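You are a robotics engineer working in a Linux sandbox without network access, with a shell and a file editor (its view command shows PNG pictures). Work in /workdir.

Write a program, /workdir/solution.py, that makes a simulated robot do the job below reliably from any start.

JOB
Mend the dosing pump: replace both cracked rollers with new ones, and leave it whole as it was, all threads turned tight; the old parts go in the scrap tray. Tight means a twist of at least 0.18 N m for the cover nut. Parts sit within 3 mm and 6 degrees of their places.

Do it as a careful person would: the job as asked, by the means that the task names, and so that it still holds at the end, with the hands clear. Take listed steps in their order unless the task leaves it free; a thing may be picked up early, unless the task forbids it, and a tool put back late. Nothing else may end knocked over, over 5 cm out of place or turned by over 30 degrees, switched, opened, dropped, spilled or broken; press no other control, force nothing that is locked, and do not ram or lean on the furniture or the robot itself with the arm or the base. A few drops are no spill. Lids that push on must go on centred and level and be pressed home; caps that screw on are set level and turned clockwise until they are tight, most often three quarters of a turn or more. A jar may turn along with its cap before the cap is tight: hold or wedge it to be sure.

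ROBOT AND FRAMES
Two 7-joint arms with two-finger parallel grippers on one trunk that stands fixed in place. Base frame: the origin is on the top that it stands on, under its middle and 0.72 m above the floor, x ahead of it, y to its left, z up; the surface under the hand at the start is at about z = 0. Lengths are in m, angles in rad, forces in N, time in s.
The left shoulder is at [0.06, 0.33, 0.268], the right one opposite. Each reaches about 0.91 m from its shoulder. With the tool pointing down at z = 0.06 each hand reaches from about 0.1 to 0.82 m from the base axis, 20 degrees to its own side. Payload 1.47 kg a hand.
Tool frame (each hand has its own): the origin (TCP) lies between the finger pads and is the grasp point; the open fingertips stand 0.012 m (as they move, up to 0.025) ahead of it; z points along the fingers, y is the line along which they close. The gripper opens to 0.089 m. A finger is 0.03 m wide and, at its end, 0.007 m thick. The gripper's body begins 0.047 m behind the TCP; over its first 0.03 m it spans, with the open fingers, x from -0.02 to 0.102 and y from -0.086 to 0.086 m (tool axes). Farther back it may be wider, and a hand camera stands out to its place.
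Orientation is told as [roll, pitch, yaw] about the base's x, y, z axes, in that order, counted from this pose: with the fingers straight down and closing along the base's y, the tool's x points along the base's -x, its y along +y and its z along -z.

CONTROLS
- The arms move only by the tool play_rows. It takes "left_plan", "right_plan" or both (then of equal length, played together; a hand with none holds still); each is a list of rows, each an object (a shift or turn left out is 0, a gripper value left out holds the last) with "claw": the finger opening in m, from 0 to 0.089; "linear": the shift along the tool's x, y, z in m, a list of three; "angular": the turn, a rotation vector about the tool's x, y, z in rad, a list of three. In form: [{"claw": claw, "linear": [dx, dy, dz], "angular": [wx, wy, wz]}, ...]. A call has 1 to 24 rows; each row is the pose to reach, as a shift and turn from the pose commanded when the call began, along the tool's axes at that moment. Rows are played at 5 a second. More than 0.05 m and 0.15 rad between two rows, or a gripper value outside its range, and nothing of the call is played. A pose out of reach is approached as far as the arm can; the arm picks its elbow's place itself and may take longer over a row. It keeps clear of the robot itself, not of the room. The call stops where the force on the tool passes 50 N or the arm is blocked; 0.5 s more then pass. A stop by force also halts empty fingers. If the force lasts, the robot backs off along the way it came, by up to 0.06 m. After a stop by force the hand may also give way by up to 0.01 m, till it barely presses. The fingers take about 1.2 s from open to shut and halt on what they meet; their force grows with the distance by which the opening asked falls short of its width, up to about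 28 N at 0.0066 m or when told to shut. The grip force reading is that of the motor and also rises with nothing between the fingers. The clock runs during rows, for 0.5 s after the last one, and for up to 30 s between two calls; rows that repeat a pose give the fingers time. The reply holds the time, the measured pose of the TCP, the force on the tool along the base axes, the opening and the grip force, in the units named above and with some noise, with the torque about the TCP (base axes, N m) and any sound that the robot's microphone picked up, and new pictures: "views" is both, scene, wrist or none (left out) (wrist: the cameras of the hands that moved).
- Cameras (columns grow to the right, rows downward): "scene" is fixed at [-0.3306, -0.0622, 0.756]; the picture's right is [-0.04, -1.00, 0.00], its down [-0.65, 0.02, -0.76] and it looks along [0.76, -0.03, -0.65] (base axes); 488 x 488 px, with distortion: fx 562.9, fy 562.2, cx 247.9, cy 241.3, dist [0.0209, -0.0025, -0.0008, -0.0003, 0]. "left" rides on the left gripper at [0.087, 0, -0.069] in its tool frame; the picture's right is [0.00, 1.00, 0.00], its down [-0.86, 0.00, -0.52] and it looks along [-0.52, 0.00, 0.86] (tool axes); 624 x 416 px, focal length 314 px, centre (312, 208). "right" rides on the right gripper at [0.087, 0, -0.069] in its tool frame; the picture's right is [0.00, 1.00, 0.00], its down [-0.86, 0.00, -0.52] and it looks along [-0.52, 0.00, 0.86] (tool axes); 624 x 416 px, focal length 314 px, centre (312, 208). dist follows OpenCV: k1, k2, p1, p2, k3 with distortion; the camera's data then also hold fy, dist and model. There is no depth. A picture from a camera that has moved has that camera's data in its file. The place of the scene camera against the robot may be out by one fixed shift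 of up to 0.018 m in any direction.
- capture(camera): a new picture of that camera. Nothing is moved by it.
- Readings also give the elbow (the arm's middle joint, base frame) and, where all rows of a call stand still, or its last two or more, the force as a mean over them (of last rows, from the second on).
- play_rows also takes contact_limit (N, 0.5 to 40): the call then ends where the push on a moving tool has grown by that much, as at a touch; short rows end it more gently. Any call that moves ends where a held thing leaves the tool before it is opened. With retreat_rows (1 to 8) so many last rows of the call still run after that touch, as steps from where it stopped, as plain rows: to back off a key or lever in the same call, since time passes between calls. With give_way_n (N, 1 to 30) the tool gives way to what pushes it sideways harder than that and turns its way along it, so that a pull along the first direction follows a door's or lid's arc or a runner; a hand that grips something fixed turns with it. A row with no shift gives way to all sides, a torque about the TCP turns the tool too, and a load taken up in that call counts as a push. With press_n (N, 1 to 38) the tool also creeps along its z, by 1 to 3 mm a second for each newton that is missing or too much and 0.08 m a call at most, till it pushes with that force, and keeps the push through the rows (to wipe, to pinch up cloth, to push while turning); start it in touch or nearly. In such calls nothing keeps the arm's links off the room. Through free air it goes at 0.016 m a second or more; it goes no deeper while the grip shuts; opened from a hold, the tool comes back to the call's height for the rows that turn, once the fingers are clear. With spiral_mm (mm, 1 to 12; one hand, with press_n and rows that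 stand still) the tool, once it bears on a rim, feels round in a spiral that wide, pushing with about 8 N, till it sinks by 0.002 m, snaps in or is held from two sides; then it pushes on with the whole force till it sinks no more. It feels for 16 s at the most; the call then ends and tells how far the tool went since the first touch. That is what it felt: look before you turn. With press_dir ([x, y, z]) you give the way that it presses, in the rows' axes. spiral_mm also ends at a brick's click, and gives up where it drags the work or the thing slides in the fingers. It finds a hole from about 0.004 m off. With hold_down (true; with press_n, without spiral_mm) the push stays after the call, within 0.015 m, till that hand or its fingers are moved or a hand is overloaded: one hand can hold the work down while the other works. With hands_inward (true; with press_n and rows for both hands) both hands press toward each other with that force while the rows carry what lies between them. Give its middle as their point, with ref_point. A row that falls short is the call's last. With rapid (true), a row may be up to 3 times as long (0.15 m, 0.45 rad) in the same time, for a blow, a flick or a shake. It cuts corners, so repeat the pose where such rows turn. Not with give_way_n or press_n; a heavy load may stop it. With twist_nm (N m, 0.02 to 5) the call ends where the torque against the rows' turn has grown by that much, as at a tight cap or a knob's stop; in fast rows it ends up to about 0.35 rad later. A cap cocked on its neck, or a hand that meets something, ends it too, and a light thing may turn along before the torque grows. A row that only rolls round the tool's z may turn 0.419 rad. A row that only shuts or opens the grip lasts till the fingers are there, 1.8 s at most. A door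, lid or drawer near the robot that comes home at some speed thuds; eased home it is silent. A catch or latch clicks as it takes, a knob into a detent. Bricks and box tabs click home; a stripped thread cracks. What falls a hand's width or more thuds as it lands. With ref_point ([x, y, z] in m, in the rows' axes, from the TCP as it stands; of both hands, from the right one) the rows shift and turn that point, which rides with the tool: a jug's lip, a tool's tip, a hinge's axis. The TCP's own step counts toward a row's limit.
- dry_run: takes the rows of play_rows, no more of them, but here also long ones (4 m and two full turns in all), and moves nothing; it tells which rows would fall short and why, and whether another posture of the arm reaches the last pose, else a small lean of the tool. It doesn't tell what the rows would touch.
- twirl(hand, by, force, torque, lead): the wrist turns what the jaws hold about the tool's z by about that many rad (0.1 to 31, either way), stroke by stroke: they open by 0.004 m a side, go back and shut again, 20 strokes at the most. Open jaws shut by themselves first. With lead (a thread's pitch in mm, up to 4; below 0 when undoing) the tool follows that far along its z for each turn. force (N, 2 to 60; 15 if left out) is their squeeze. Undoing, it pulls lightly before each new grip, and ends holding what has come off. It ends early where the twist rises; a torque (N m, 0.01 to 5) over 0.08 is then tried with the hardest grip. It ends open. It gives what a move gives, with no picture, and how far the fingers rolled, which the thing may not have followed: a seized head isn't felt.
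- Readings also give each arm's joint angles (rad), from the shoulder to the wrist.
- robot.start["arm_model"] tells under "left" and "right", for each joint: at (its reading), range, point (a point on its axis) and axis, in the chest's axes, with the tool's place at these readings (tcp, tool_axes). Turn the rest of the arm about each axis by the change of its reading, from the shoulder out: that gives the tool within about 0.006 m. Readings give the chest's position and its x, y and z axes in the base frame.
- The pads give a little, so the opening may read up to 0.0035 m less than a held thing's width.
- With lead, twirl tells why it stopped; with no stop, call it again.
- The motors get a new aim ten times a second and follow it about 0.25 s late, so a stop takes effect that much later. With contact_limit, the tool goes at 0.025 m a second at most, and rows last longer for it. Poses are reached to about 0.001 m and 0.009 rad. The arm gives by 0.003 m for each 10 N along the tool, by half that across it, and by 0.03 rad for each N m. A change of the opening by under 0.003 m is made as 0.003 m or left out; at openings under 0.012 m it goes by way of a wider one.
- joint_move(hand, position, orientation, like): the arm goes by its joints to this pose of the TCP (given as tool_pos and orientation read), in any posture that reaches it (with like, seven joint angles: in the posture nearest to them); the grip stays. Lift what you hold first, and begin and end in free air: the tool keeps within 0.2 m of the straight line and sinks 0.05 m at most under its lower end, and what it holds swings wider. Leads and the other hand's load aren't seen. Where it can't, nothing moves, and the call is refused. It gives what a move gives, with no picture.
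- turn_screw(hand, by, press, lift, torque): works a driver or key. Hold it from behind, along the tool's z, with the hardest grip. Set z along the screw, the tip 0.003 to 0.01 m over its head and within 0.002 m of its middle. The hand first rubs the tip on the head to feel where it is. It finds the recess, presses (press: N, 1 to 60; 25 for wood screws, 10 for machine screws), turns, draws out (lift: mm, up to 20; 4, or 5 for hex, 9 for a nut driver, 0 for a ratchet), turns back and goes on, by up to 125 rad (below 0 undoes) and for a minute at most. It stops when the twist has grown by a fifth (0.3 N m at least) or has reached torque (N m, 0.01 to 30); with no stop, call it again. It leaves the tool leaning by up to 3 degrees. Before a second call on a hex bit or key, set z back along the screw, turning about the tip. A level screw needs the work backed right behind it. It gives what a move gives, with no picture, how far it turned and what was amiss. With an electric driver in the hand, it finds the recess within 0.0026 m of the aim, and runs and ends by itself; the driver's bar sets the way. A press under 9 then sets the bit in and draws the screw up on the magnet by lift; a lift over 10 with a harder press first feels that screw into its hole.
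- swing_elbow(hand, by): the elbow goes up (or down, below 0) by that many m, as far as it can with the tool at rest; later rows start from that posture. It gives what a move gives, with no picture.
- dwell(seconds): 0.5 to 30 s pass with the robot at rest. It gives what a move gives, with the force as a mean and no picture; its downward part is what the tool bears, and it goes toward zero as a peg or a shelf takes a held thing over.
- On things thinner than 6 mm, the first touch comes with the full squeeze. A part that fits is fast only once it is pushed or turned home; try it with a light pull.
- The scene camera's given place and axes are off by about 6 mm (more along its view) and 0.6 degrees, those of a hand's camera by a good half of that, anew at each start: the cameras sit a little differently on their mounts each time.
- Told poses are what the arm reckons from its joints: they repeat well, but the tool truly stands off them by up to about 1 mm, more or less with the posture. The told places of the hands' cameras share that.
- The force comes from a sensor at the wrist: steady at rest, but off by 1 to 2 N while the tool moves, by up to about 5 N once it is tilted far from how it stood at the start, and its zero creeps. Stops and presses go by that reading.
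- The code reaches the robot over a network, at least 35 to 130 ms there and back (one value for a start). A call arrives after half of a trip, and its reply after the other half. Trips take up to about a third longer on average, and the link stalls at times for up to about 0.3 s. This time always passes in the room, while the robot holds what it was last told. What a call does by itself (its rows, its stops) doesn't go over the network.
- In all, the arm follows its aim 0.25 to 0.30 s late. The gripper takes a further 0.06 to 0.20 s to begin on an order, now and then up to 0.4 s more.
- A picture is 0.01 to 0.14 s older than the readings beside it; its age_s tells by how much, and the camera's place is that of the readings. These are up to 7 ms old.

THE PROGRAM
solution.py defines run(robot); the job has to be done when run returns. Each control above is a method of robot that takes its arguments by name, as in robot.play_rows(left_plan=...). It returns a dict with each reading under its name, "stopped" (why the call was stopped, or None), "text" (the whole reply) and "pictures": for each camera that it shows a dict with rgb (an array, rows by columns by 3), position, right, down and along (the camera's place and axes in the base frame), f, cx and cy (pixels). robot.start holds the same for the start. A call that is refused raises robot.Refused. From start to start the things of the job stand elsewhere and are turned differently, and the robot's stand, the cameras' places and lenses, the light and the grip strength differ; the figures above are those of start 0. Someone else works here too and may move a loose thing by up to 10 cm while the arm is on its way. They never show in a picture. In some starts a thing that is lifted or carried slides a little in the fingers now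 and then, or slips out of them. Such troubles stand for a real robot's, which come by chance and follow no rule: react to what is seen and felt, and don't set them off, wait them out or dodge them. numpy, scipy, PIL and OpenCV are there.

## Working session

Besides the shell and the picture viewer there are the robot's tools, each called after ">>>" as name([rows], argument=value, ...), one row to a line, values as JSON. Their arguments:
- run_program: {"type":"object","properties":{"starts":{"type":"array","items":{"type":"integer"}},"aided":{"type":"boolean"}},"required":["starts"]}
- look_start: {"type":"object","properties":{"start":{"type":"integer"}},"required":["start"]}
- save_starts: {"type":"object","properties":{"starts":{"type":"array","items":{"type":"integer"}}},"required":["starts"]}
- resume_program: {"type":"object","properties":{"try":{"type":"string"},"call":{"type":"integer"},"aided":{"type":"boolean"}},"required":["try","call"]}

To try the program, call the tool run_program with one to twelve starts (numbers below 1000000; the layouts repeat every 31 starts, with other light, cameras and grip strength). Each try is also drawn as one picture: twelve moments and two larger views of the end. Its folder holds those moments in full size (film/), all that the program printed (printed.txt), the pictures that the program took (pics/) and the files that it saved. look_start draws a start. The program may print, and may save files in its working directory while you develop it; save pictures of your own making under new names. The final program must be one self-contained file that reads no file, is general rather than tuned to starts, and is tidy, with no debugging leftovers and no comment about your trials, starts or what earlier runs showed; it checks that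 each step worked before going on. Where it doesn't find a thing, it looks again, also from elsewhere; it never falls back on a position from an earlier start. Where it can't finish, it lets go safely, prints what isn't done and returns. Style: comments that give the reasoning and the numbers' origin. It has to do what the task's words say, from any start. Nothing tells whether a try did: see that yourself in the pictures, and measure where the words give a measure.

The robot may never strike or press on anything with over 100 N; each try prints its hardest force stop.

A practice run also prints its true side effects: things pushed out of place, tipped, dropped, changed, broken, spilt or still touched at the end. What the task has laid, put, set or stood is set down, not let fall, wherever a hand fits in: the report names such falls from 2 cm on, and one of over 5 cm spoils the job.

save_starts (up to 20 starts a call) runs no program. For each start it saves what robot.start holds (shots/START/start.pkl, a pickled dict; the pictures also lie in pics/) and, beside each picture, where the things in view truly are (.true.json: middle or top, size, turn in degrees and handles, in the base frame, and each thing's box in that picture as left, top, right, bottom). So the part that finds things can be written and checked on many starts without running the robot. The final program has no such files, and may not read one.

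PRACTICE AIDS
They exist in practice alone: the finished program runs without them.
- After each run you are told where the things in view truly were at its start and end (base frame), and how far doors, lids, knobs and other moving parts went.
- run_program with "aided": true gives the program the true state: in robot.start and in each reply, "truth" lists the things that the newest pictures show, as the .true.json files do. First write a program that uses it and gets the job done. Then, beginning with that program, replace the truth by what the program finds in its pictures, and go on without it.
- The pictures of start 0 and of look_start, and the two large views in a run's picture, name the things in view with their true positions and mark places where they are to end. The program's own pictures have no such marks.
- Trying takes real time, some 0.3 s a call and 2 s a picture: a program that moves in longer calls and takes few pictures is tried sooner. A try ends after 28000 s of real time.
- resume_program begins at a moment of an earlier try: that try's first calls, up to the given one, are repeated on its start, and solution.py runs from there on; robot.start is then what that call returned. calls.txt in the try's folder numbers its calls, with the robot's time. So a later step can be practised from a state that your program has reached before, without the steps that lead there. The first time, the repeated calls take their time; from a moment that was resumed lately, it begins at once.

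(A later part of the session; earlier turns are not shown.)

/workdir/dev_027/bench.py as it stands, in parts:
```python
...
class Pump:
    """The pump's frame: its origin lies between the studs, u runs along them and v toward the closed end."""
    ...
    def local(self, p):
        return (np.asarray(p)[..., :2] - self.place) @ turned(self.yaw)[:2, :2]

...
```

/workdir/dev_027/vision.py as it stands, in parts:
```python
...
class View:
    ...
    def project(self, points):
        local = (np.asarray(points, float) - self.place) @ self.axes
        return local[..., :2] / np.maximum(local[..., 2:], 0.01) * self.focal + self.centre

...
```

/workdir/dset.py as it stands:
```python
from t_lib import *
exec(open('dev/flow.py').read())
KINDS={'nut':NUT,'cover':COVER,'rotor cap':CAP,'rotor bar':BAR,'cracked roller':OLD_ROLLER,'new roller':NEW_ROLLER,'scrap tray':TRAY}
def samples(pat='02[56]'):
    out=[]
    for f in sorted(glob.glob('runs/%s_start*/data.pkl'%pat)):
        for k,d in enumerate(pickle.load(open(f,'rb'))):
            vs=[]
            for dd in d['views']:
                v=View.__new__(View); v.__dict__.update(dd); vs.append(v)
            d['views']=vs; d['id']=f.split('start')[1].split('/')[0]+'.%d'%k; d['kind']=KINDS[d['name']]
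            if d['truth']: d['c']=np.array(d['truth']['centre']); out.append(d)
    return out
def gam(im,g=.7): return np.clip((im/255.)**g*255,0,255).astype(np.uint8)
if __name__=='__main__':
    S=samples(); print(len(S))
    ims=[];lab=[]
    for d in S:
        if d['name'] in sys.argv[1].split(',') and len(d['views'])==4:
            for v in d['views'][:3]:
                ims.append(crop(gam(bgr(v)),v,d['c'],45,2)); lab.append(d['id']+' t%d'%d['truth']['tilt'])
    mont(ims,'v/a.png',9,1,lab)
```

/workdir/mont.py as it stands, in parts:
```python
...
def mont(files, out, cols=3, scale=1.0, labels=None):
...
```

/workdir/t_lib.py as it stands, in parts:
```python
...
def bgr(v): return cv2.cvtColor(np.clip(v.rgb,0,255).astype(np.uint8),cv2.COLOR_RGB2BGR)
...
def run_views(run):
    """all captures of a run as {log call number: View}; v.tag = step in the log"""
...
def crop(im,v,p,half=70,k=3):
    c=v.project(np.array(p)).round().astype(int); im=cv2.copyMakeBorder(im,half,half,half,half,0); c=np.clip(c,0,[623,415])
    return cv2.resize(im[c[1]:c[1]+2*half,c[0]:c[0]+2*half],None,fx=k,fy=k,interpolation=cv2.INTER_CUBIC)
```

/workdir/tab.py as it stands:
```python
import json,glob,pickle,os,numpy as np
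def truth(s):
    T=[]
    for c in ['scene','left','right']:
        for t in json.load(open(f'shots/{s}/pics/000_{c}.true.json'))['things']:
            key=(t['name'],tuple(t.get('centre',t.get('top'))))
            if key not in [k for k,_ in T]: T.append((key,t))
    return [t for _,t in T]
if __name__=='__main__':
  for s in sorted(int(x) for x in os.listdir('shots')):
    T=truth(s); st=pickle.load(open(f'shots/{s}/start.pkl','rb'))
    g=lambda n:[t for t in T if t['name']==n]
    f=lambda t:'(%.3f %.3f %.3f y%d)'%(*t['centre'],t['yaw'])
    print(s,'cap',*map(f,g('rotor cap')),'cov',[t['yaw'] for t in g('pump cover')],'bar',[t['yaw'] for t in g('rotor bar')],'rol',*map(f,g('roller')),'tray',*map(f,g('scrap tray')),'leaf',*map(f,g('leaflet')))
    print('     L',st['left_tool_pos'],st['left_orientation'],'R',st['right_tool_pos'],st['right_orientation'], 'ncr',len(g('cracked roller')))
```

```bash
cd /workdir && grep -v "  pic" runs/027_start212/log.txt | grep -A26 "put_in new" | head -60| cut -c1-200; grep survey runs/027_start212/log.txt; echo ======; grep -v "  pic\| roll ->" runs/027_start207/log.txt | tail -n +12 | cut -c1-220 | head -110
```

```text
[171 338s] put_in new roller
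[173 342s]   approach -> ([272.0, -129.0, 89.0], 90, 0.0, 0.0, 'room', [-11.0, 112.0, 152.0], 'q', [1.3, 0.2, -0.2, 2.1, 0.1, 0.9, -0.5])
[174 342s]   seen check_grip [-0.2, -0.3, 0.0] 0.92 err [0.1, 0.5, 0.1] tilt 0 dyaw -24
[175 345s]    play_rows {'contact_limit': 4} stopped in row 9 (left hand): the force on the tool changed by as much as w [] p [271.9, -128.9, 88.4] F [0.3, 0.1, 0.5] w 0.0179
[175 345s]   lower -> (1.7, 'F', [0.3, 0.1, 0.5])
[178 347s]   seen shows [-0.0, -0.6, 0.0] 0.84 err [-0.1, 1.1, 0.0] tilt 0 dyaw -24
[178 347s] pick_up new roller
[178 347s]   ranked 364 of 468 1.9 s
[180 353s]   approach -> ([155.0, 103.0, 37.0], 110, 0.0, 0.0, 'room', [42.0, 176.0, 65.0], 'q', [1.3, -0.5, -0.2, 3.0, -0.1, 0.7, 0.0])
[181 353s]   recognise -> (False, [155.1, 102.8, 24.0], 'err [-0.9, -0.2, -3.0] tilt 10 dyaw -79')
[181 353s] search new roller
[183 359s]   approach -> ([230.0, 103.0, 260.0], 0, 0.45, 0.0, 'room', [1000.0, 209.0, 136.0], 'q', [2.0, -0.9, -1.0, 2.3, -0.3, 1.6, -1.8])
[184 359s]   recognise -> (True, [154.8, 102.8, 24.0], 'err [-1.2, -0.2, -3.0] tilt 10 dyaw -79')
[184 359s]   ranked 364 of 468 1.8 s
[185 362s]    swing_elbow [1.131, -0.417, -0.382, 2.327, 0.168, 1.524, -2.375]
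[185 362s]    swing_elbow {'hand': 'left', 'by': 0.15} None ['left hand out of reach, approached as far as the arm can: row 1'] p [230.0, 102.5, 260.3] F [0.1, -0.2, 0.1] w 0.04
[187 368s]   approach -> ([155.0, 103.0, 37.0], 110, 0.0, 0.0, 'room', [42.0, 176.0, 65.0], 'q', [0.7, -0.6, 0.6, 3.0, 0.5, 0.8, -0.4])
[188 368s]   recognise -> (False, [154.8, 102.8, 24.0], 'err [-1.2, -0.2, -3.0] tilt 10 dyaw -79')
[188 368s] search new roller
[190 373s]   approach -> ([230.0, 103.0, 260.0], 0, 0.45, 0.0, 'room', [1000.0, 209.0, 136.0], 'q', [1.2, -0.4, -0.4, 2.3, 0.2, 1.5, -2.4])
[191 373s]   recognise -> (False, [154.8, 102.8, 24.0], 'err [-1.2, -0.2, -3.0] tilt 10 dyaw -79')
[193 376s]   approach -> ([262.0, 1.0, 360.0], 0, 0.45, 0.0, 'room', [1000.0, 181.0, 147.0], 'q', [1.2, -0.1, -0.4, 1.8, 0.3, 1.8, -2.3])
[194 376s]   recognise -> (False, [154.8, 102.8, 24.0], 'err [-1.2, -0.2, -3.0] tilt 10 dyaw -79')
[196 379s]   approach -> ([262.0, -199.0, 360.0], 0, 0.45, 0.0, 'room', [1000.0, 252.0, 115.0], 'q', [1.1, 0.6, -0.2, 0.8, 0.5, 1.9, -2.1])
[197 379s]   recognise -> (False, [154.8, 102.8, 24.0], 'err [-1.2, -0.2, -3.0] tilt 10 dyaw -79')
[199 383s]   approach -> ([296.0, 179.0, 360.0], 0, 0.45, 0.0, 'room', [1000.0, 259.0, 155.0], 'q', [1.0, -0.4, -0.5, 2.0, 0.1, 1.9, -2.5])
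[200 383s]   recognise -> (False, [154.8, 102.8, 24.0], 'err [-1.2, -0.2, -3.0] tilt 10 dyaw -79')
[14 25s] survey
[21 36s]   survey -> [([256.0, 241.0, 33.0], 'err [0.6, 1.1, -0.0] tilt 0 dyaw -0'), ([227.0, -4.0, 27.0], 'err [0.8, -0.5, 0.0] tilt 0 dyaw -75'), ([155.0, 103.0, 24.0], 'err [-0.9, -0.2, -3.0] tilt 10 dyaw -79')]
======
[14 23s]   measure_pump -> ([161.6, -149.4], -1.572, 'err', [([-0.4, 0.6], (-0.001))], 'mount', [-0.0015, -0.004, -0.0036, 0.0039, 0.001, 0.0009], 'gains', [1.041, 1.009, 0.953], 'left')
[14 23s] survey
[17 30s]   approach -> ([230.0, -169.0, 360.0], 0, 0.45, 0.0, 'room', [1000.0, 1000.0, 116.0], 'q', [0.9, 0.4, 0.2, 1.2, 0.3, 1.8, -2.0])
[20 33s]   approach -> ([253.0, 127.0, 360.0], 0, 0.45, 0.0, 'room', [1000.0, 1000.0, 163.0], 'q', [0.7, -0.4, -0.1, 2.0, 0.2, 1.9, -2.5])
[21 33s]   free_spots -> [([290.0, 30.0], 165), ([295.0, 60.0], 165), ([285.0, 0.0], 75)]
[21 33s]   survey -> [([140.0, 186.0, 33.0], 'err [-1.6, 1.5, 0.0] tilt 0 dyaw -0'), ([189.0, 70.0, 27.0], 'err [-1.3, 0.0, 0.0] tilt 0 dyaw -54'), ([75.0, -252.0, 27.0], 'err [-0.7, 1.7, 0.0] tilt 0 dyaw 13')]
[21 33s] unscrew nut
[23 40s]   approach -> ([162.0, -87.0, 137.0], 104, 0.0, 0.0, 'room', [3.0, 198.0, 76.0], 'q', [0.3, -0.1, 1.0, 2.3, 0.2, 1.0, -0.1])
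[24 43s]   lower -> (0.0, 'F', [-0.3, -0.3, 0.2])
[26 43s]   reach_for -> [-2.8, 2.8]
[55 107s] lay_aside nut
[55 107s]   free_spots -> [([290.0, -150.0], 0), ([290.0, -180.0], 0), ([290.0, -120.0], 0)]
[55 107s]   ranked 32 of 108 0.4 s
[56 109s]    swing_elbow [0.62, -0.073, 0.702, 2.29, 0.065, 0.909, 2.765]
[56 109s]    swing_elbow {'hand': 'left', 'by': 0.15} None ['left hand out of reach, approached as far as the arm can: row 1'] p [162.0, -87.3, 167.1] F [-0.2, -0.3, 0.0] w 0.0259
[59 118s]   approach -> ([290.0, -240.0, 28.0], 20, 0.0, 0.0, 'room', [24.0, 46.0, 72.0], 'q', [0.6, 0.9, 0.9, 1.5, -0.8, 1.1, -1.2])
[60 120s]    play_rows {'contact_limit': 3} stopped in row 7 (left hand): the force on the tool changed by as much as w [] p [289.5, -239.5, 30.9] F [-0.6, 0.0, 1.0] w 0.0256
[60 120s]   lower -> (7.9, 'F', [-0.6, 0.0, 1.0])
[62 122s] unscrew nut
[63 123s]    swing_elbow [0.948, 0.675, 0.302, 1.567, -0.23, 0.935, -1.468]
[63 123s]    swing_elbow {'hand': 'left', 'by': 0.15} None ['left hand out of reach, approached as far as the arm can: row 1'] p [290.2, -239.6, 75.7] F [-0.4, -0.4, -0.1] w 0.0383
[65 127s]   approach -> ([161.0, -211.0, 137.0], 101, 0.0, 0.0, 'room', [3.0, 120.0, 35.0], 'q', [1.2, 0.3, 0.2, 1.8, -0.1, 1.0, 0.0])
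[66 130s]   lower -> (-1.2, 'F', [-0.2, -0.2, 0.1])
[67 130s]   dry 12 : row 3, 4, 5, 6, 7, 8, 9, 10, 11, 12 (row 3: the arm would meet the other arm; short by 0.0 m and 0.122 rad; another posture of the arm reaches the last pose)
[68 130s]   reach_for -> [-0.18, 2.8]
[125 219s] lay_aside nut
[125 219s]   free_spots -> [([290.0, -150.0], 0), ([290.0, -120.0], 0), ([285.0, -180.0], 0)]
[125 219s]   ranked 27 of 108 0.4 s
[127 223s]    play_rows {} stopped in row 12 (left hand): the held thing left the tool; the commanded pose is now the measured one ['heard: thud'] p [159.6, 5.1, 129.6] F [-0.2, -0.1, 0.4] w 0.0
[127 223s]  FAIL lay_aside the nut slipped out of the fingers
Trying again: the nut slipped out of the fingers
[127 223s] search nut
[130 231s]   approach -> ([230.0, 5.0, 260.0], 0, 0.45, 0.0, 'room', [1000.0, 190.0, 115.0], 'q', [2.6, -1.1, -1.2, 2.1, -0.6, 1.6, -1.5])
[131 231s]   recognise -> (True, [186.1, 56.8, 21.0], 'err [0.1, -0.2, -1.0] tilt 180 dyaw -6')
[131 231s] pick_up nut
[131 231s]   ranked 163 of 468 1.6 s
[132 235s]    swing_elbow [2.026, -0.328, -1.037, 2.126, 0.103, 1.421, -2.117]
[134 240s]   approach -> ([186.0, 57.0, 31.0], 80, 0.0, 0.0, 'room', [13.0, 144.0, 75.0], 'q', [1.4, -0.3, -0.3, 2.8, -0.1, 0.6, -0.5])
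[135 240s]   recognise -> (False, [186.1, 56.8, 21.0], 'err [0.1, -0.2, -1.0] tilt 180 dyaw -6')
[135 240s] search nut
[137 244s]   approach -> ([230.0, 57.0, 260.0], 0, 0.45, 0.0, 'room', [1000.0, 196.0, 120.0], 'q', [2.0, -0.6, -1.0, 2.2, -0.1, 1.5, -2.0])
[138 244s]   recognise -> (True, [186.3, 57.0, 21.0], 'err [0.3, 0.0, -1.0] tilt 180 dyaw -6')
[138 244s]   ranked 176 of 468 1.5 s
[139 247s]    swing_elbow [1.569, -0.377, -0.689, 2.244, 0.124, 1.463, -2.225]
[139 247s]    swing_elbow {'hand': 'left', 'by': 0.15} None ['left hand out of reach, approached as far as the arm can: row 1'] p [229.8, 56.9, 260.0] F [-0.2, 0.1, 0.0] w 0.04
[141 252s]   approach -> ([186.0, 57.0, 31.0], 80, 0.0, 0.0, 'room', [13.0, 144.0, 75.0], 'q', [1.1, -0.3, 0.0, 2.8, 0.0, 0.6, -0.6])
[142 252s]   recognise -> (False, [186.3, 57.0, 21.0], 'err [0.3, 0.0, -1.0] tilt 180 dyaw -6')
[142 252s] search nut
[144 256s]   approach -> ([230.0, 57.0, 260.0], 0, 0.45, 0.0, 'room', [1000.0, 196.0, 120.0], 'q', [1.5, -0.4, -0.7, 2.2, 0.1, 1.5, -2.2])
[145 256s]   recognise -> (False, [186.3, 57.0, 21.0], 'err [0.3, 0.0, -1.0] tilt 180 dyaw -6')
[147 258s]   approach -> ([230.0, 1.0, 360.0], 0, 0.45, 0.0, 'room', [1000.0, 234.0, 115.0], 'q', [1.6, -0.2, -0.7, 1.8, 0.2, 1.7, -2.2])
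[148 258s]   recognise -> (False, [186.3, 57.0, 21.0], 'err [0.3, 0.0, -1.0] tilt 180 dyaw -6')
[150 261s]   approach -> ([230.0, -199.0, 360.0], 0, 0.45, 0.0, 'room', [1000.0, 209.0, 92.0], 'q', [1.4, 0.6, -0.6, 1.0, 0.7, 1.9, -2.1])
[151 261s]   recognise -> (False, [186.3, 57.0, 21.0], 'err [0.3, 0.0, -1.0] tilt 180 dyaw -6')
[153 264s]   approach -> ([283.0, 160.0, 360.0], 0, 0.45, 0.0, 'room', [1000.0, 211.0, 157.0], 'q', [1.4, -0.5, -0.7, 2.0, -0.0, 1.8, -2.3])
[154 264s]   recognise -> (False, [186.3, 57.0, 21.0], 'err [0.3, 0.0, -1.0] tilt 180 dyaw -6')
[155 266s]    swing_elbow [1.011, -0.379, -0.436, 1.993, 0.108, 1.864, -2.498]
[155 266s]    swing_elbow {'hand': 'left', 'by': 0.15} None ['left hand out of reach, approached as far as the arm can: row 1'] p [282.5, 160.9, 360.0] F [0.0, 0.1, -0.1] w 0.04
[157 268s]   approach -> ([230.0, 1.0, 360.0], 0, 0.45, 0.0, 'room', [1000.0, 234.0, 115.0], 'q', [1.1, -0.2, -0.2, 1.8, 0.3, 1.7, -2.2])
[158 268s]   recognise -> (False, [186.3, 57.0, 21.0], 'err [0.3, 0.0, -1.0] tilt 180 dyaw -6')
[160 270s]   approach -> ([282.0, 0.0, 360.0], 0, 0.45, 0.0, 'room', [1000.0, 186.0, 167.0], 'q', [1.1, -0.0, -0.3, 1.7, 0.3, 1.8, -2.3])
[161 270s]   recognise -> (True, [550.0, 53.7, 18.0], 'err [364.0, -3.3, -4.0] tilt 180 dyaw -6')
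[161 270s]   ranked 0 of 468 1.5 s
[161 270s]   ranked 0 of 468 1.5 s
[161 270s]  FAIL pick_up the left arm has no way there
[161 270s] fetch nut
[161 270s] park
[162 277s]   park -> ('left', [328.5, 599.2, 429.7], [0.586, -0.597, -0.892, 1.71, -0.466, 1.808, -1.742])
[163 282s]    joint_move [-0.75, -0.274, -0.028, 1.742, -0.009, 1.677, 0.007]
[163 282s] search nut
[164 282s]   dry 24 t: row 18, 19 (row 18: the arm is stretched; short by 0.004 m and 0.017 rad; another posture of the arm reaches the last pose)
[165 282s]   dry 15 t: row 11, 12 (row 11: the arm is stretched; short by 0.005 m and 0.035 rad; another posture of the arm reaches the last pose)
[166 282s]   dry 23 t: row 19, 20 (row 19: the arm is stretched; short by 0.006 m and 0.0 rad; another posture of the arm reaches the last pose)
[167 282s]   dry 20 t: row 16, 17 (row 16: the arm is stretched; short by 0.005 m and 0.017 rad; another posture of the arm reaches the last pose)
[168 282s]   dry 18 t: row 14, 15 (row 14: the arm is stretched; short by 0.009 m and 0.017 rad; another posture of the arm reaches the last pose)
[169 282s]   dry 15 t: row 11, 12, 14 (row 11: the arm is stretched; short by 0.012 m and 0.087 rad; no clear posture reaches the last pose from here; it does with the tool turned by [
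[170 282s]   dry 16 t: row 12, 13, 14 (row 12: the arm is stretched; short by 0.012 m and 0.105 rad; no clear posture reaches the last pose from here; it does with the tool turned by [
[171 282s]   dry 24 t: row 20, 21 (row 20: the arm is stretched; short by 0.017 m and 0.0 rad; no clear posture reaches the last pose from here; it does with the tool turned by [0.227,
[172 282s]   dry 21 t: row 17, 18, 20, 21 (row 17: the arm is stretched; short by 0.009 m and 0.035 rad; no clear posture reaches the last pose from here; it does with the tool turned 
[175 291s]    play_rows {} stopped in row 10 (right hand): the arm was blocked (hand on something outside); the commanded pose is now the measured one [] p [526.4, 35.5, 318.1] F [0.3, -0.1, -0.4] w 0.0396
[175 291s]  FAIL search the right arm was stopped on its way
[175 291s] park
[177 300s]    joint_move [2.114, 0.281, -2.951, 1.742, 0.056, 1.674, -0.056]
[177 300s]   park -> ('right', [328.5, -599.0, 430.4], [2.114, 0.281, -2.951, 1.742, 0.056, 1.674, -0.056])
[177 300s]  FAIL fetch the right arm was stopped on its way
Trying again: the right arm was stopped on its way
[177 300s] pick_up nut
[177 300s]   ranked 0 of 468 1.5 s
[178 303s]    swing_elbow [-0.543, -0.281, -0.19, 1.745, -0.052, 1.67, -2.15]
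[178 303s]    swing_elbow {'hand': 'left', 'by': 0.15} None ['left hand out of reach, approached as far as the arm can: row 1'] p [329.5, 598.7, 429.0] F [-0.2, 0.1, -0.3] w 0.04
[178 303s]   ranked 0 of 468 1.6 s
[178 303s]  FAIL pick_up the left arm has no way there
[178 303s] fetch nut
[178 303s] park
[179 306s]   park -> ('left', [328.9, 598.7, 430.4], [-0.546, -0.281, -0.188, 1.74, -0.052, 1.676, -2.098])
[180 310s]    joint_move [-0.759, -0.272, -0.023, 1.737, -0.005, 1.679, 0.01]
[180 310s] search nut
[183 319s]   approach -> ([520.0, 30.0, 260.0], 0, 0.45, 0.0, 'room', [1000.0, -28.0, 405.0], 'q', [0.4, 0.9, 0.4, 0.6, -0.0, 2.0, -2.4])
[184 319s]   recognise -> (False, [550.0, 53.7, 18.0], 'err [364.0, -3.3, -4.0] tilt 180 dyaw -6')
[186 322s]   approach -> ([230.0, 1.0, 360.0], 0, 0.45, 0.0, 'room', [1000.0, 234.0, 115.0], 'q', [0.3, -0.2, 0.5, 1.8, 0.4, 1.8, -2.3])
[187 322s]   recognise -> (False, [550.0, 53.7, 18.0], 'err [364.0, -3.3, -4.0] tilt 180 dyaw -6')
[189 325s]   approach -> ([282.0, -159.0, 360.0], 0, 0.45, 0.0, 'room', [1000.0, 164.0, 157.0], 'q', [0.2, -0.3, 0.2, 2.0, 0.2, 1.9, -2.7])
[190 325s]   recognise -> (True, [583.1, -84.3, 18.0], 'err [293.1, 155.7, -4.0] tilt 0 dyaw -34')
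[190 325s] pick_up nut
[190 325s]   ranked 0 of 468 1.6 s
[190 325s]   ranked 0 of 468 1.6 s
[190 325s]  FAIL pick_up the right arm has no way there
[190 325s] park
[192 338s]    joint_move [2.107, 0.279, -2.943, 1.738, 0.054, 1.679, -0.056]
[192 338s]   park -> ('right', [329.1, -598.2, 430.3], [2.107, 0.279, -2.943, 1.738, 0.054, 1.679, -0.056])
```

```bash
cd /workdir && grep -v "  pic\| roll ->" runs/027_start216/log.txt | sed -n 1,75p | cut -c1-200 | grep -v "dry\|play_rows\|lower ->"; cat lay.py | head -30
```

```text
[0 0s] find_pump
[3 4s]   approach -> ([250.0, -34.0, 380.0], 0, 0.45, 0.0, 'room', [1000.0, 1000.0, 136.0], 'q', [0.7, -0.0, 0.1, 1.6, 0.4, 1.8, -2.2])
[4 4s]   find_pump -> ([213.1, -206.1], -1.571, 'err', [([1.1, -6.1], (-0.001))], 'mount', [0.0, 0.0, 0.0, 0.0, 0.0, 0.0], 'gains', [0.913, 0.994, 1.113], 'left')
[4 4s] park
[6 11s]    joint_move [2.114, 0.279, -2.948, 1.74, 0.052, 1.676, -0.051]
[6 11s]   park -> ('right', [329.1, -598.7, 430.4], [2.114, 0.279, -2.948, 1.74, 0.052, 1.676, -0.051])
[6 11s] measure_pump
[8 15s]   approach -> ([213.0, -206.0, 190.0], 0, 0.0, 0.0, 'room', [51.0, 1000.0, 52.0], 'q', [1.0, 0.3, 0.3, 1.7, -0.1, 1.1, -1.8])
[12 21s]   approach -> ([213.0, -206.0, 190.0], 180, 0.0, 0.0, 'room', [51.0, 1000.0, 76.0], 'q', [1.4, 0.3, -0.1, 1.7, 0.0, 1.1, 1.3])
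[13 21s]   measure_pump -> ([212.1, -200.3], -1.57, 'err', [([0.1, -0.3], (0.001))], 'mount', [0.0036, -0.0013, 0.0016, 0.0033, 0.0002, -0.0001], 'gains', [0.913, 0.994, 1.113], 'left')
[13 21s] survey
[16 29s]   approach -> ([230.0, -220.0, 360.0], 0, 0.45, 0.0, 'room', [1000.0, 1000.0, 78.0], 'q', [1.0, 0.6, 0.2, 0.9, 0.3, 1.9, -1.9])
[19 32s]   approach -> ([230.0, 100.0, 360.0], 0, 0.45, 0.0, 'room', [1000.0, 1000.0, 135.0], 'q', [0.8, -0.4, -0.1, 2.0, 0.3, 1.8, -2.4])
[20 32s]   free_spots -> [([300.0, -5.0], 0), ([300.0, 25.0], 0), ([300.0, 55.0], 0)]
[20 32s]   survey -> [([130.0, 139.0, 33.0], 'err [-1.3, -2.5, -0.0] tilt 0 dyaw 0'), ([203.0, 22.0, 27.0], 'err [-2.4, -2.5, 0.0] tilt 0 dyaw -72'), ([328.0, -126.0, 27.0], 'err [-1.8, -3.2, 0.0] til
[20 32s] unscrew nut
[22 38s]   approach -> ([212.0, -138.0, 137.0], 108, 0.0, 0.0, 'room', [3.0, 148.0, 117.0], 'q', [0.6, 0.2, 0.7, 2.0, -0.1, 1.0, 0.1])
[25 41s]   reach_for -> [-2.8, 2.8]
[58 115s] lay_aside nut
[58 115s]   free_spots -> [([345.0, -200.0], 0), ([175.0, -50.0], 0), ([150.0, -70.0], 0)]
[58 115s]   ranked 43 of 108 0.4 s
[60 119s]   approach -> ([175.0, -50.0, 29.0], -120, 0.0, 0.0, 'room', [16.0, 149.0, 66.0], 'q', [0.9, 0.1, 0.4, 2.5, -0.1, 0.5, 2.4])
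[63 123s] unscrew nut
[65 128s]   approach -> ([212.0, -262.0, 137.0], 104, 0.0, 0.0, 'room', [3.0, 126.0, 31.0], 'q', [0.9, 0.6, 0.5, 1.5, -0.3, 1.2, 0.2])
[68 131s]   reach_for -> [-2.8, 2.8]
[101 202s] lay_aside nut
[101 202s]   free_spots -> [([345.0, -200.0], 0), ([340.0, -230.0], 0), ([170.0, -95.0], 0)]
[101 202s]   ranked 35 of 108 0.4 s
[103 207s]   approach -> ([345.0, -200.0, 29.0], 140, 0.0, 0.0, 'room', [12.0, 31.0, 187.0], 'q', [0.9, 0.7, 0.3, 1.6, -0.2, 0.9, 0.5])
[106 212s] take_out cover
[108 214s]   approach -> ([212.0, -200.0, 137.0], -180, 0.0, 0.0, 'room', [3.0, 153.0, 79.0], 'q', [1.1, 0.3, 0.3, 1.8, -0.1, 1.1, 1.4])
[110 218s]   close_on -> ([0.3, 0.0, 12.1], 'err [0.1, -0.3, 0.0] tilt 0 dyaw 0', 0.0121)
[111 222s] lay_aside cover
[111 222s]   free_spots -> [([300.0, -5.0], 0), ([300.0, 25.0], 0), ([300.0, 55.0], 0)]
[111 222s]   ranked 12 of 12 0.0 s
[113 226s]   approach -> ([299.0, 25.0, 87.0], 180, 0.0, 0.0, 'room', [81.0, 106.0, 190.0], 'q', [0.8, -0.1, 0.1, 2.5, 0.0, 0.7, 0.9])
[116 230s] take_out rotor cap
[118 235s]   approach -> ([222.0, -200.0, 115.0], 90, 0.0, 0.0, 'room', [6.0, 151.0, 84.0], 'q', [1.0, 0.4, 0.4, 1.8, -0.1, 1.0, -0.2])
[120 239s]   close_on -> ([0.5, 0.0, 14.6], 'err [0.1, -0.3, 0.0] tilt 0 dyaw 0', 0.018)
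[121 240s] lay_aside rotor cap
[121 240s]   free_spots -> [([260.0, -85.0], 0), ([290.0, -85.0], 0), ([170.0, -95.0], 0)]
[121 240s]   ranked 19 of 108 0.4 s
[123 244s]   approach -> ([260.0, -85.0, 28.0], 100, 0.0, 0.0, 'room', [12.0, 71.0, 164.0], 'q', [0.9, 0.3, 0.2, 2.3, -0.1, 0.6, -0.2])
[126 248s] take_out rotor bar
[128 251s]   approach -> ([222.0, -200.0, 104.0], 90, 0.0, 0.0, 'room', [3.0, 146.0, 84.0], 'q', [1.0, 0.4, 0.3, 1.8, -0.2, 1.0, -0.2])
[130 255s]   close_on -> ([-0.0, -0.0, 16.3], 'err [0.1, -0.3, 0.0] tilt 0 dyaw 0', 0.02)
[131 257s] lay_aside rotor bar
[131 257s]   free_spots -> [([150.0, -95.0], 0), ([325.0, -85.0], 0), ([210.0, -80.0], 0)]
[131 257s]   ranked 0 of 12 0.0 s
[131 257s]  FAIL lay_aside the left arm has no way there
Trying again: the left arm has no way there
[131 257s] lay_aside rotor bar
[131 257s]   free_spots -> [([150.0, -95.0], 0), ([325.0, -85.0], 0), ([210.0, -80.0], 0)]
[131 257s]   ranked 0 of 12 0.0 s
[131 257s]  FAIL lay_aside the left arm has no way there
Trying again: the left arm has no way there
[131 257s] lay_aside rotor bar
[131 257s]   free_spots -> [([150.0, -95.0], 0), ([325.0, -85.0], 0), ([210.0, -80.0], 0)]
[131 257s]   ranked 0 of 12 0.0 s
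[131 257s]  FAIL lay_aside the left arm has no way there
Trying again: the left arm has no way there
from tab import truth
import numpy as np,os,pickle
def unit(a): return np.array([np.cos(a),np.sin(a)])
LAY={}
for s in sorted(int(x) for x in os.listdir('shots')):
    d=LAY.setdefault(s%31,{})
    for t in truth(s):
        if 'centre' in t:
            l=d.setdefault(t['name'],[])
            if not any(np.allclose(t['centre'],o['centre'],atol=0.003) for o in l): l.append(t)
def sdbox(p,t):
    q=np.array(p[:2])-t['centre'][:2]; a=np.radians(t['yaw']); q=np.abs([q@unit(a),q@unit(a+np.pi/2)])-np.array(t['size'][:2])/2
    return np.linalg.norm(np.maximum(q,0))+min(q.max(),0)
if __name__=='__main__':
  for s,d in sorted(LAY.items()):
    c=d['pump cover'][0]; a=np.radians(c['yaw']); o=np.array(c['centre'][:2])
    uv=lambda p:np.round([(np.array(p[:2])-o)@unit(a)*1000,(np.array(p[:2])-o)@unit(a+np.pi/2)*1000]).astype(int).tolist()
    lf=min(d['leaflet'],key=lambda t:np.linalg.norm(np.array(t['centre'][:2])-o))
    print(s,o,c['yaw'],'rol',[(uv(r['centre']),int(1000*sdbox(r['centre'],lf))) for r in d.get('roller',[])],'tray',[uv(t['centre']) for t in d.get('scrap tray',[])],'leaf',uv(lf['centre']),lf['yaw']-c['yaw'],'pumpgap',int(1000*sdbox(o,lf)),[k for k in d if k not in('pump tube','roller','rotor bar','pump cover','rotor cap','cover nut','cracked roller','leaflet','scrap tray')][:3])
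```

View /workdir/runs/027_start216/film.png

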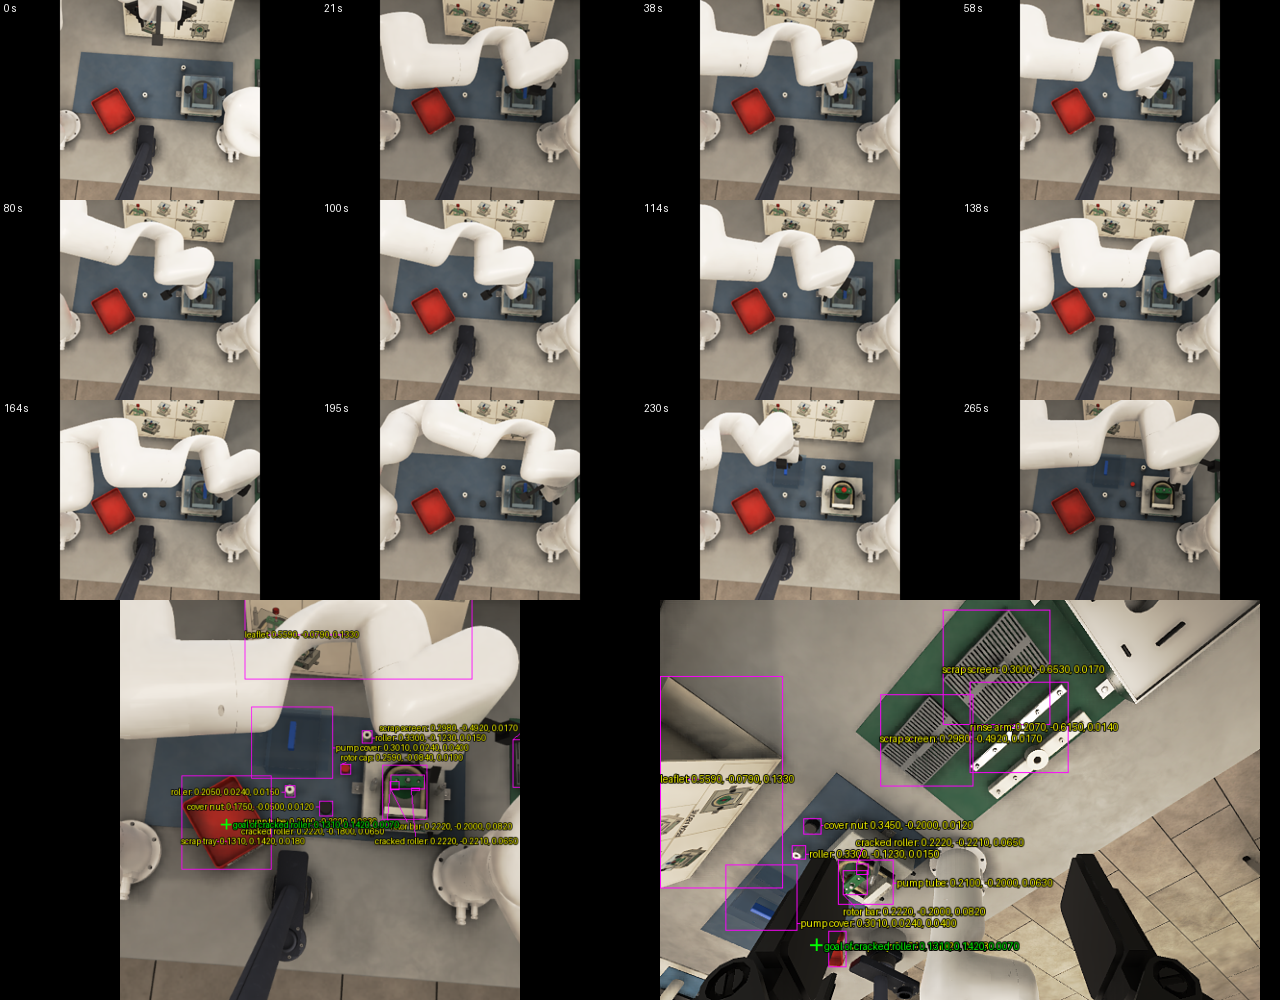

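```bash
cd /workdir && cat > t20.py <<'E'
from t_lib import *
pump,V=run_views('027_start212')
print([(n,v.tag) for n,v in V.items()])
ims=[]
v=V[181]; ims.append(crop(bgr(v),v,[0.156,0.103,0.02],70,3))
p2,V2=run_views('027_start207')
v=V2[135]; ims.append(crop(bgr(v),v,[0.186,0.057,0.02],70,3))
v=V2[131]; ims.append(crop(bgr(v),v,[0.186,0.057,0.02],70,3))
mont(ims,'v/a.png',3,1,['212','207','207'])
# rectified open pump
def rect(v,pump,z,k=5,h=0.085):
    s=np.arange(-h,h,0.001/k); U,W=np.meshgrid(s,-s)
    P=np.dstack([pump.place[0]+U*np.cos(pump.yaw)-W*np.sin(pump.yaw),pump.place[1]+U*np.sin(pump.yaw)+W*np.cos(pump.yaw),U*0+z])
    im=cv2.remap(bgr(v),v.project(P).astype(np.float32),None,cv2.INTER_CUBIC)
    for t in range(-80,81,10):
        c=int((t/1000+h)*1000*k); cv2.line(im,(c,0),(c,8),(0,255,255)); cv2.line(im,(0,c),(8,c),(0,255,255))
    return im
import dset
S=[d for d in dset.samples() if d['name'] in('cracked roller','rotor cap') and d['c'][2]>0.05]
print([(d['id'],d['name'],d['truth']['tilt'],np.round(Pump(*d['pump']).local(d['c'])*1000),d['c'][2]) for d in S])
d=[d for d in S if d['name']=='cracked roller'][0]
mont([rect(v,Pump(*d['pump']),0.07,4) for v in d['views'][:4]],'v/b.png',2,1,[d['id']]*4)
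E
python3 t20.py
```

```text
[(4, 'find_pump'), (10, 'measure_pump'), (14, 'measure_pump'), (18, 'survey'), (21, 'survey'), (147, 'scrap cracked roller'), (159, 'scrap cracked roller'), (166, 'pick_up new roller'), (169, 'pick_up new roller'), (174, 'put_in new roller'), (178, 'put_in new roller'), (181, 'pick_up new roller'), (184, 'search new roller'), (188, 'search new roller'), (191, 'search new roller'), (194, 'search new roller'), (197, 'search new roller'), (200, 'search new roller'), (203, 'search new roller'), (206, 'search new roller'), (209, 'search new roller'), (212, 'search new roller'), (215, 'search new roller'), (218, 'search new roller'), (221, 'search new roller'), (224, 'search new roller'), (227, 'search new roller'), (230, 'search new roller'), (233, 'search new roller'), (236, 'search new roller'), (239, 'search new roller'), (242, 'search new roller'), (245, 'search new roller'), (248, 'search new roller'), (251, 'search new roller'), (254, 'search new roller'), (257, 'search new roller'), (260, 'search new roller'), (263, 'search new roller'), (266, 'search new roller'), (269, 'search new roller'), (272, 'search new roller'), (275, 'search new roller'), (278, 'search new roller')]
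[('157.4', 'rotor cap', 90, array([-20., -29.]), np.float64(0.06)), ('169.4', 'rotor cap', 90, array([15.,  9.]), np.float64(0.096)), ('169.7', 'cracked roller', 0, array([20., 11.]), np.float64(0.065)), ('170.6', 'cracked roller', 90, array([-15., -21.]), np.float64(0.06)), ('170.7', 'cracked roller', 0, array([21., 10.]), np.float64(0.065))]
```

View /workdir/v/a.png

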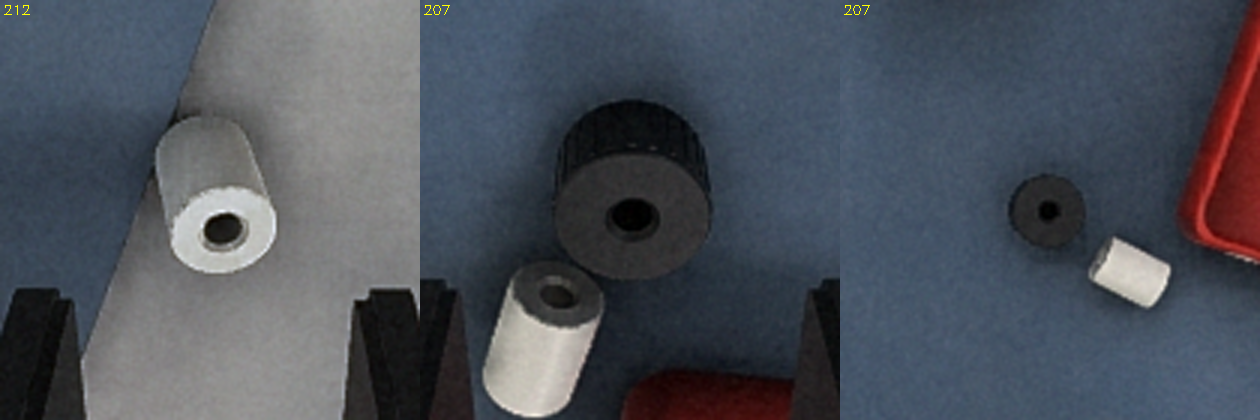

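View /workdir/v/b.png

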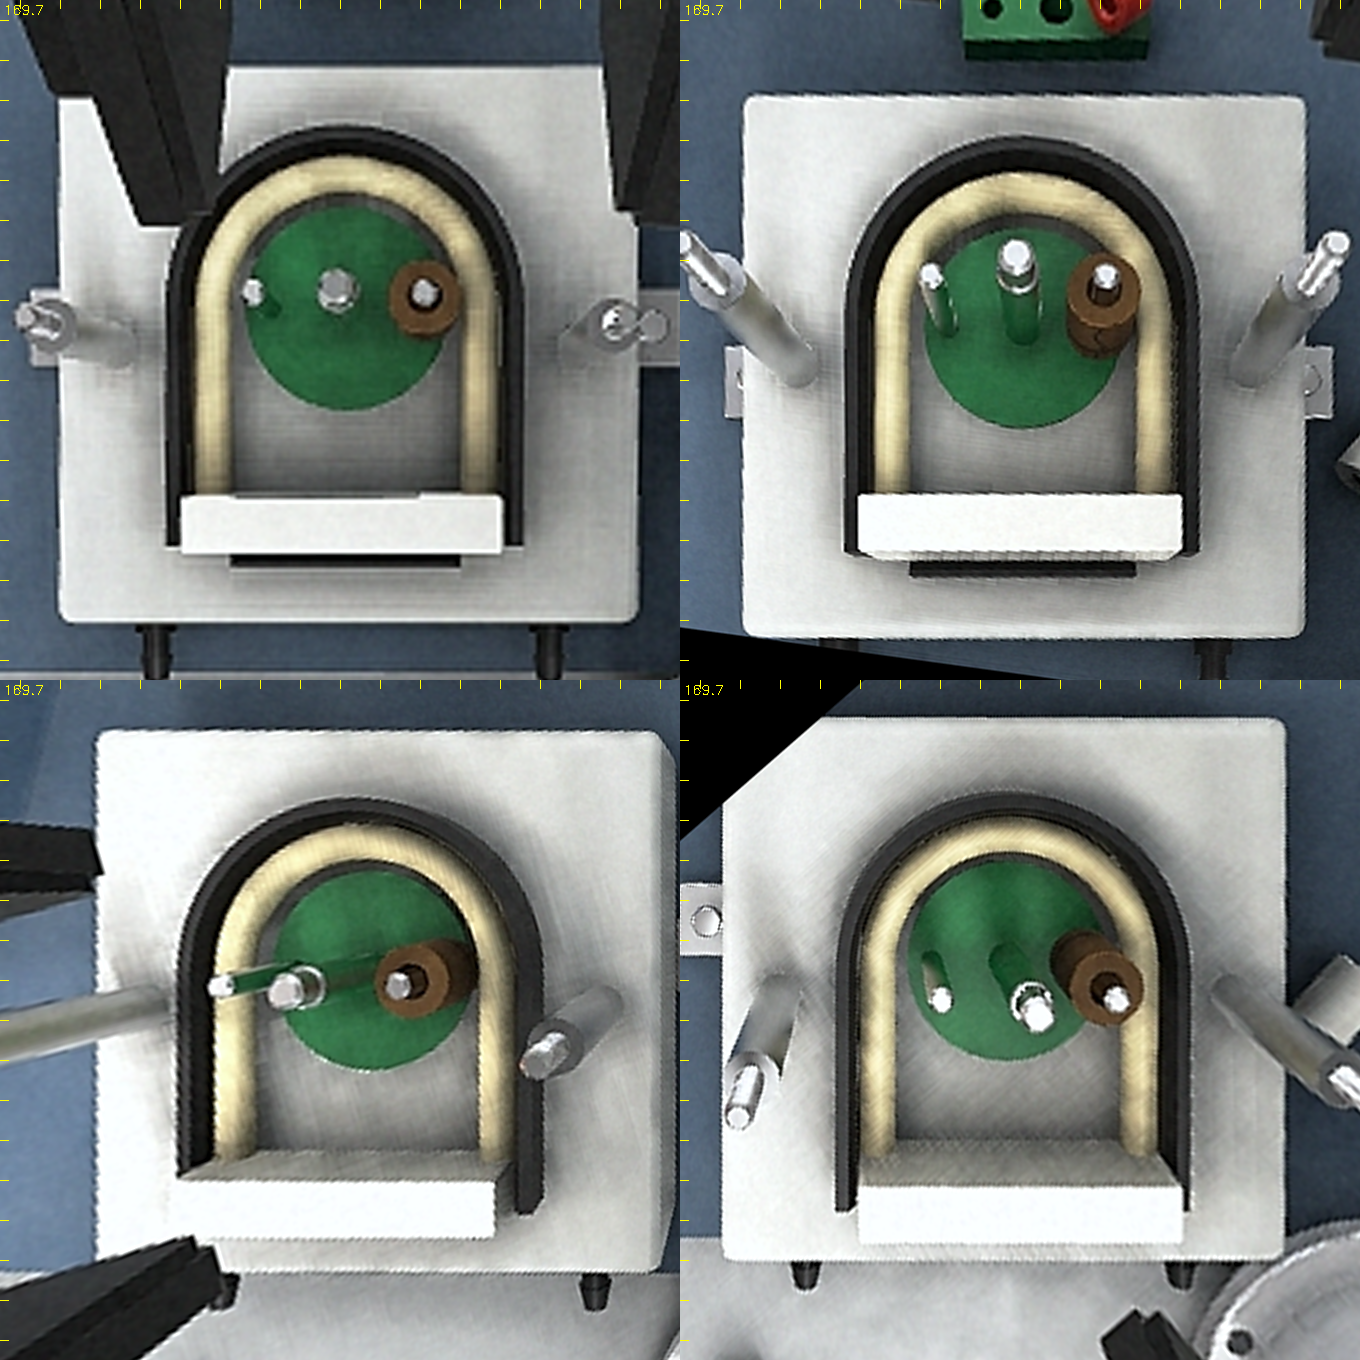

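```bash
cd /workdir && cat > t21.py <<'E'
from dset import *
S=[d for d in samples() if d['name']=='cover' or d['name']=='rotor bar']
ims=[];lab=[]
for d in S:
    print(d['id'],d['name'],len(d['views']),d['truth']['tilt'],d['c'],np.round(Pump(*d['pump']).local(d['c'])*1000))
    if d['name']=='cover':
        for v in d['views'][:4]:
            ims.append(crop(gam(bgr(v)),v,d['c']+[0,0,.03],150,1)); lab.append(d['id']+' t%d'%d['truth']['tilt'])
mont(ims,'v/a.png',5,1,lab)
E
python3 t21.py
```

```text
157.5 rotor bar 4 0 [ 0.272 -0.15   0.082] [ 0. 10.]
159.2 cover 4 0 [ 0.262 -0.147  0.105] [-3.  0.]
160.4 cover 4 68 [ 0.247 -0.391  0.062] [   0. -164.]
162.2 cover 4 6 [ 0.263 -0.15   0.101] [-1.  1.]
165.1 cover 4 0 [0.15  0.037 0.088] [1. 0.]
166.5 rotor bar 4 0 [ 0.272 -0.25   0.082] [0. 9.]
167.5 rotor bar 4 180 [ 0.262 -0.077  0.008] [-123.   51.]
168.3 cover 4 0 [ 0.263 -0.154  0.105] [4. 1.]
169.5 rotor bar 4 0 [ 0.339 -0.209  0.008] [  9. 128.]
170.5 rotor bar 4 180 [ 0.235 -0.016  0.008] [-183.   26.]
```

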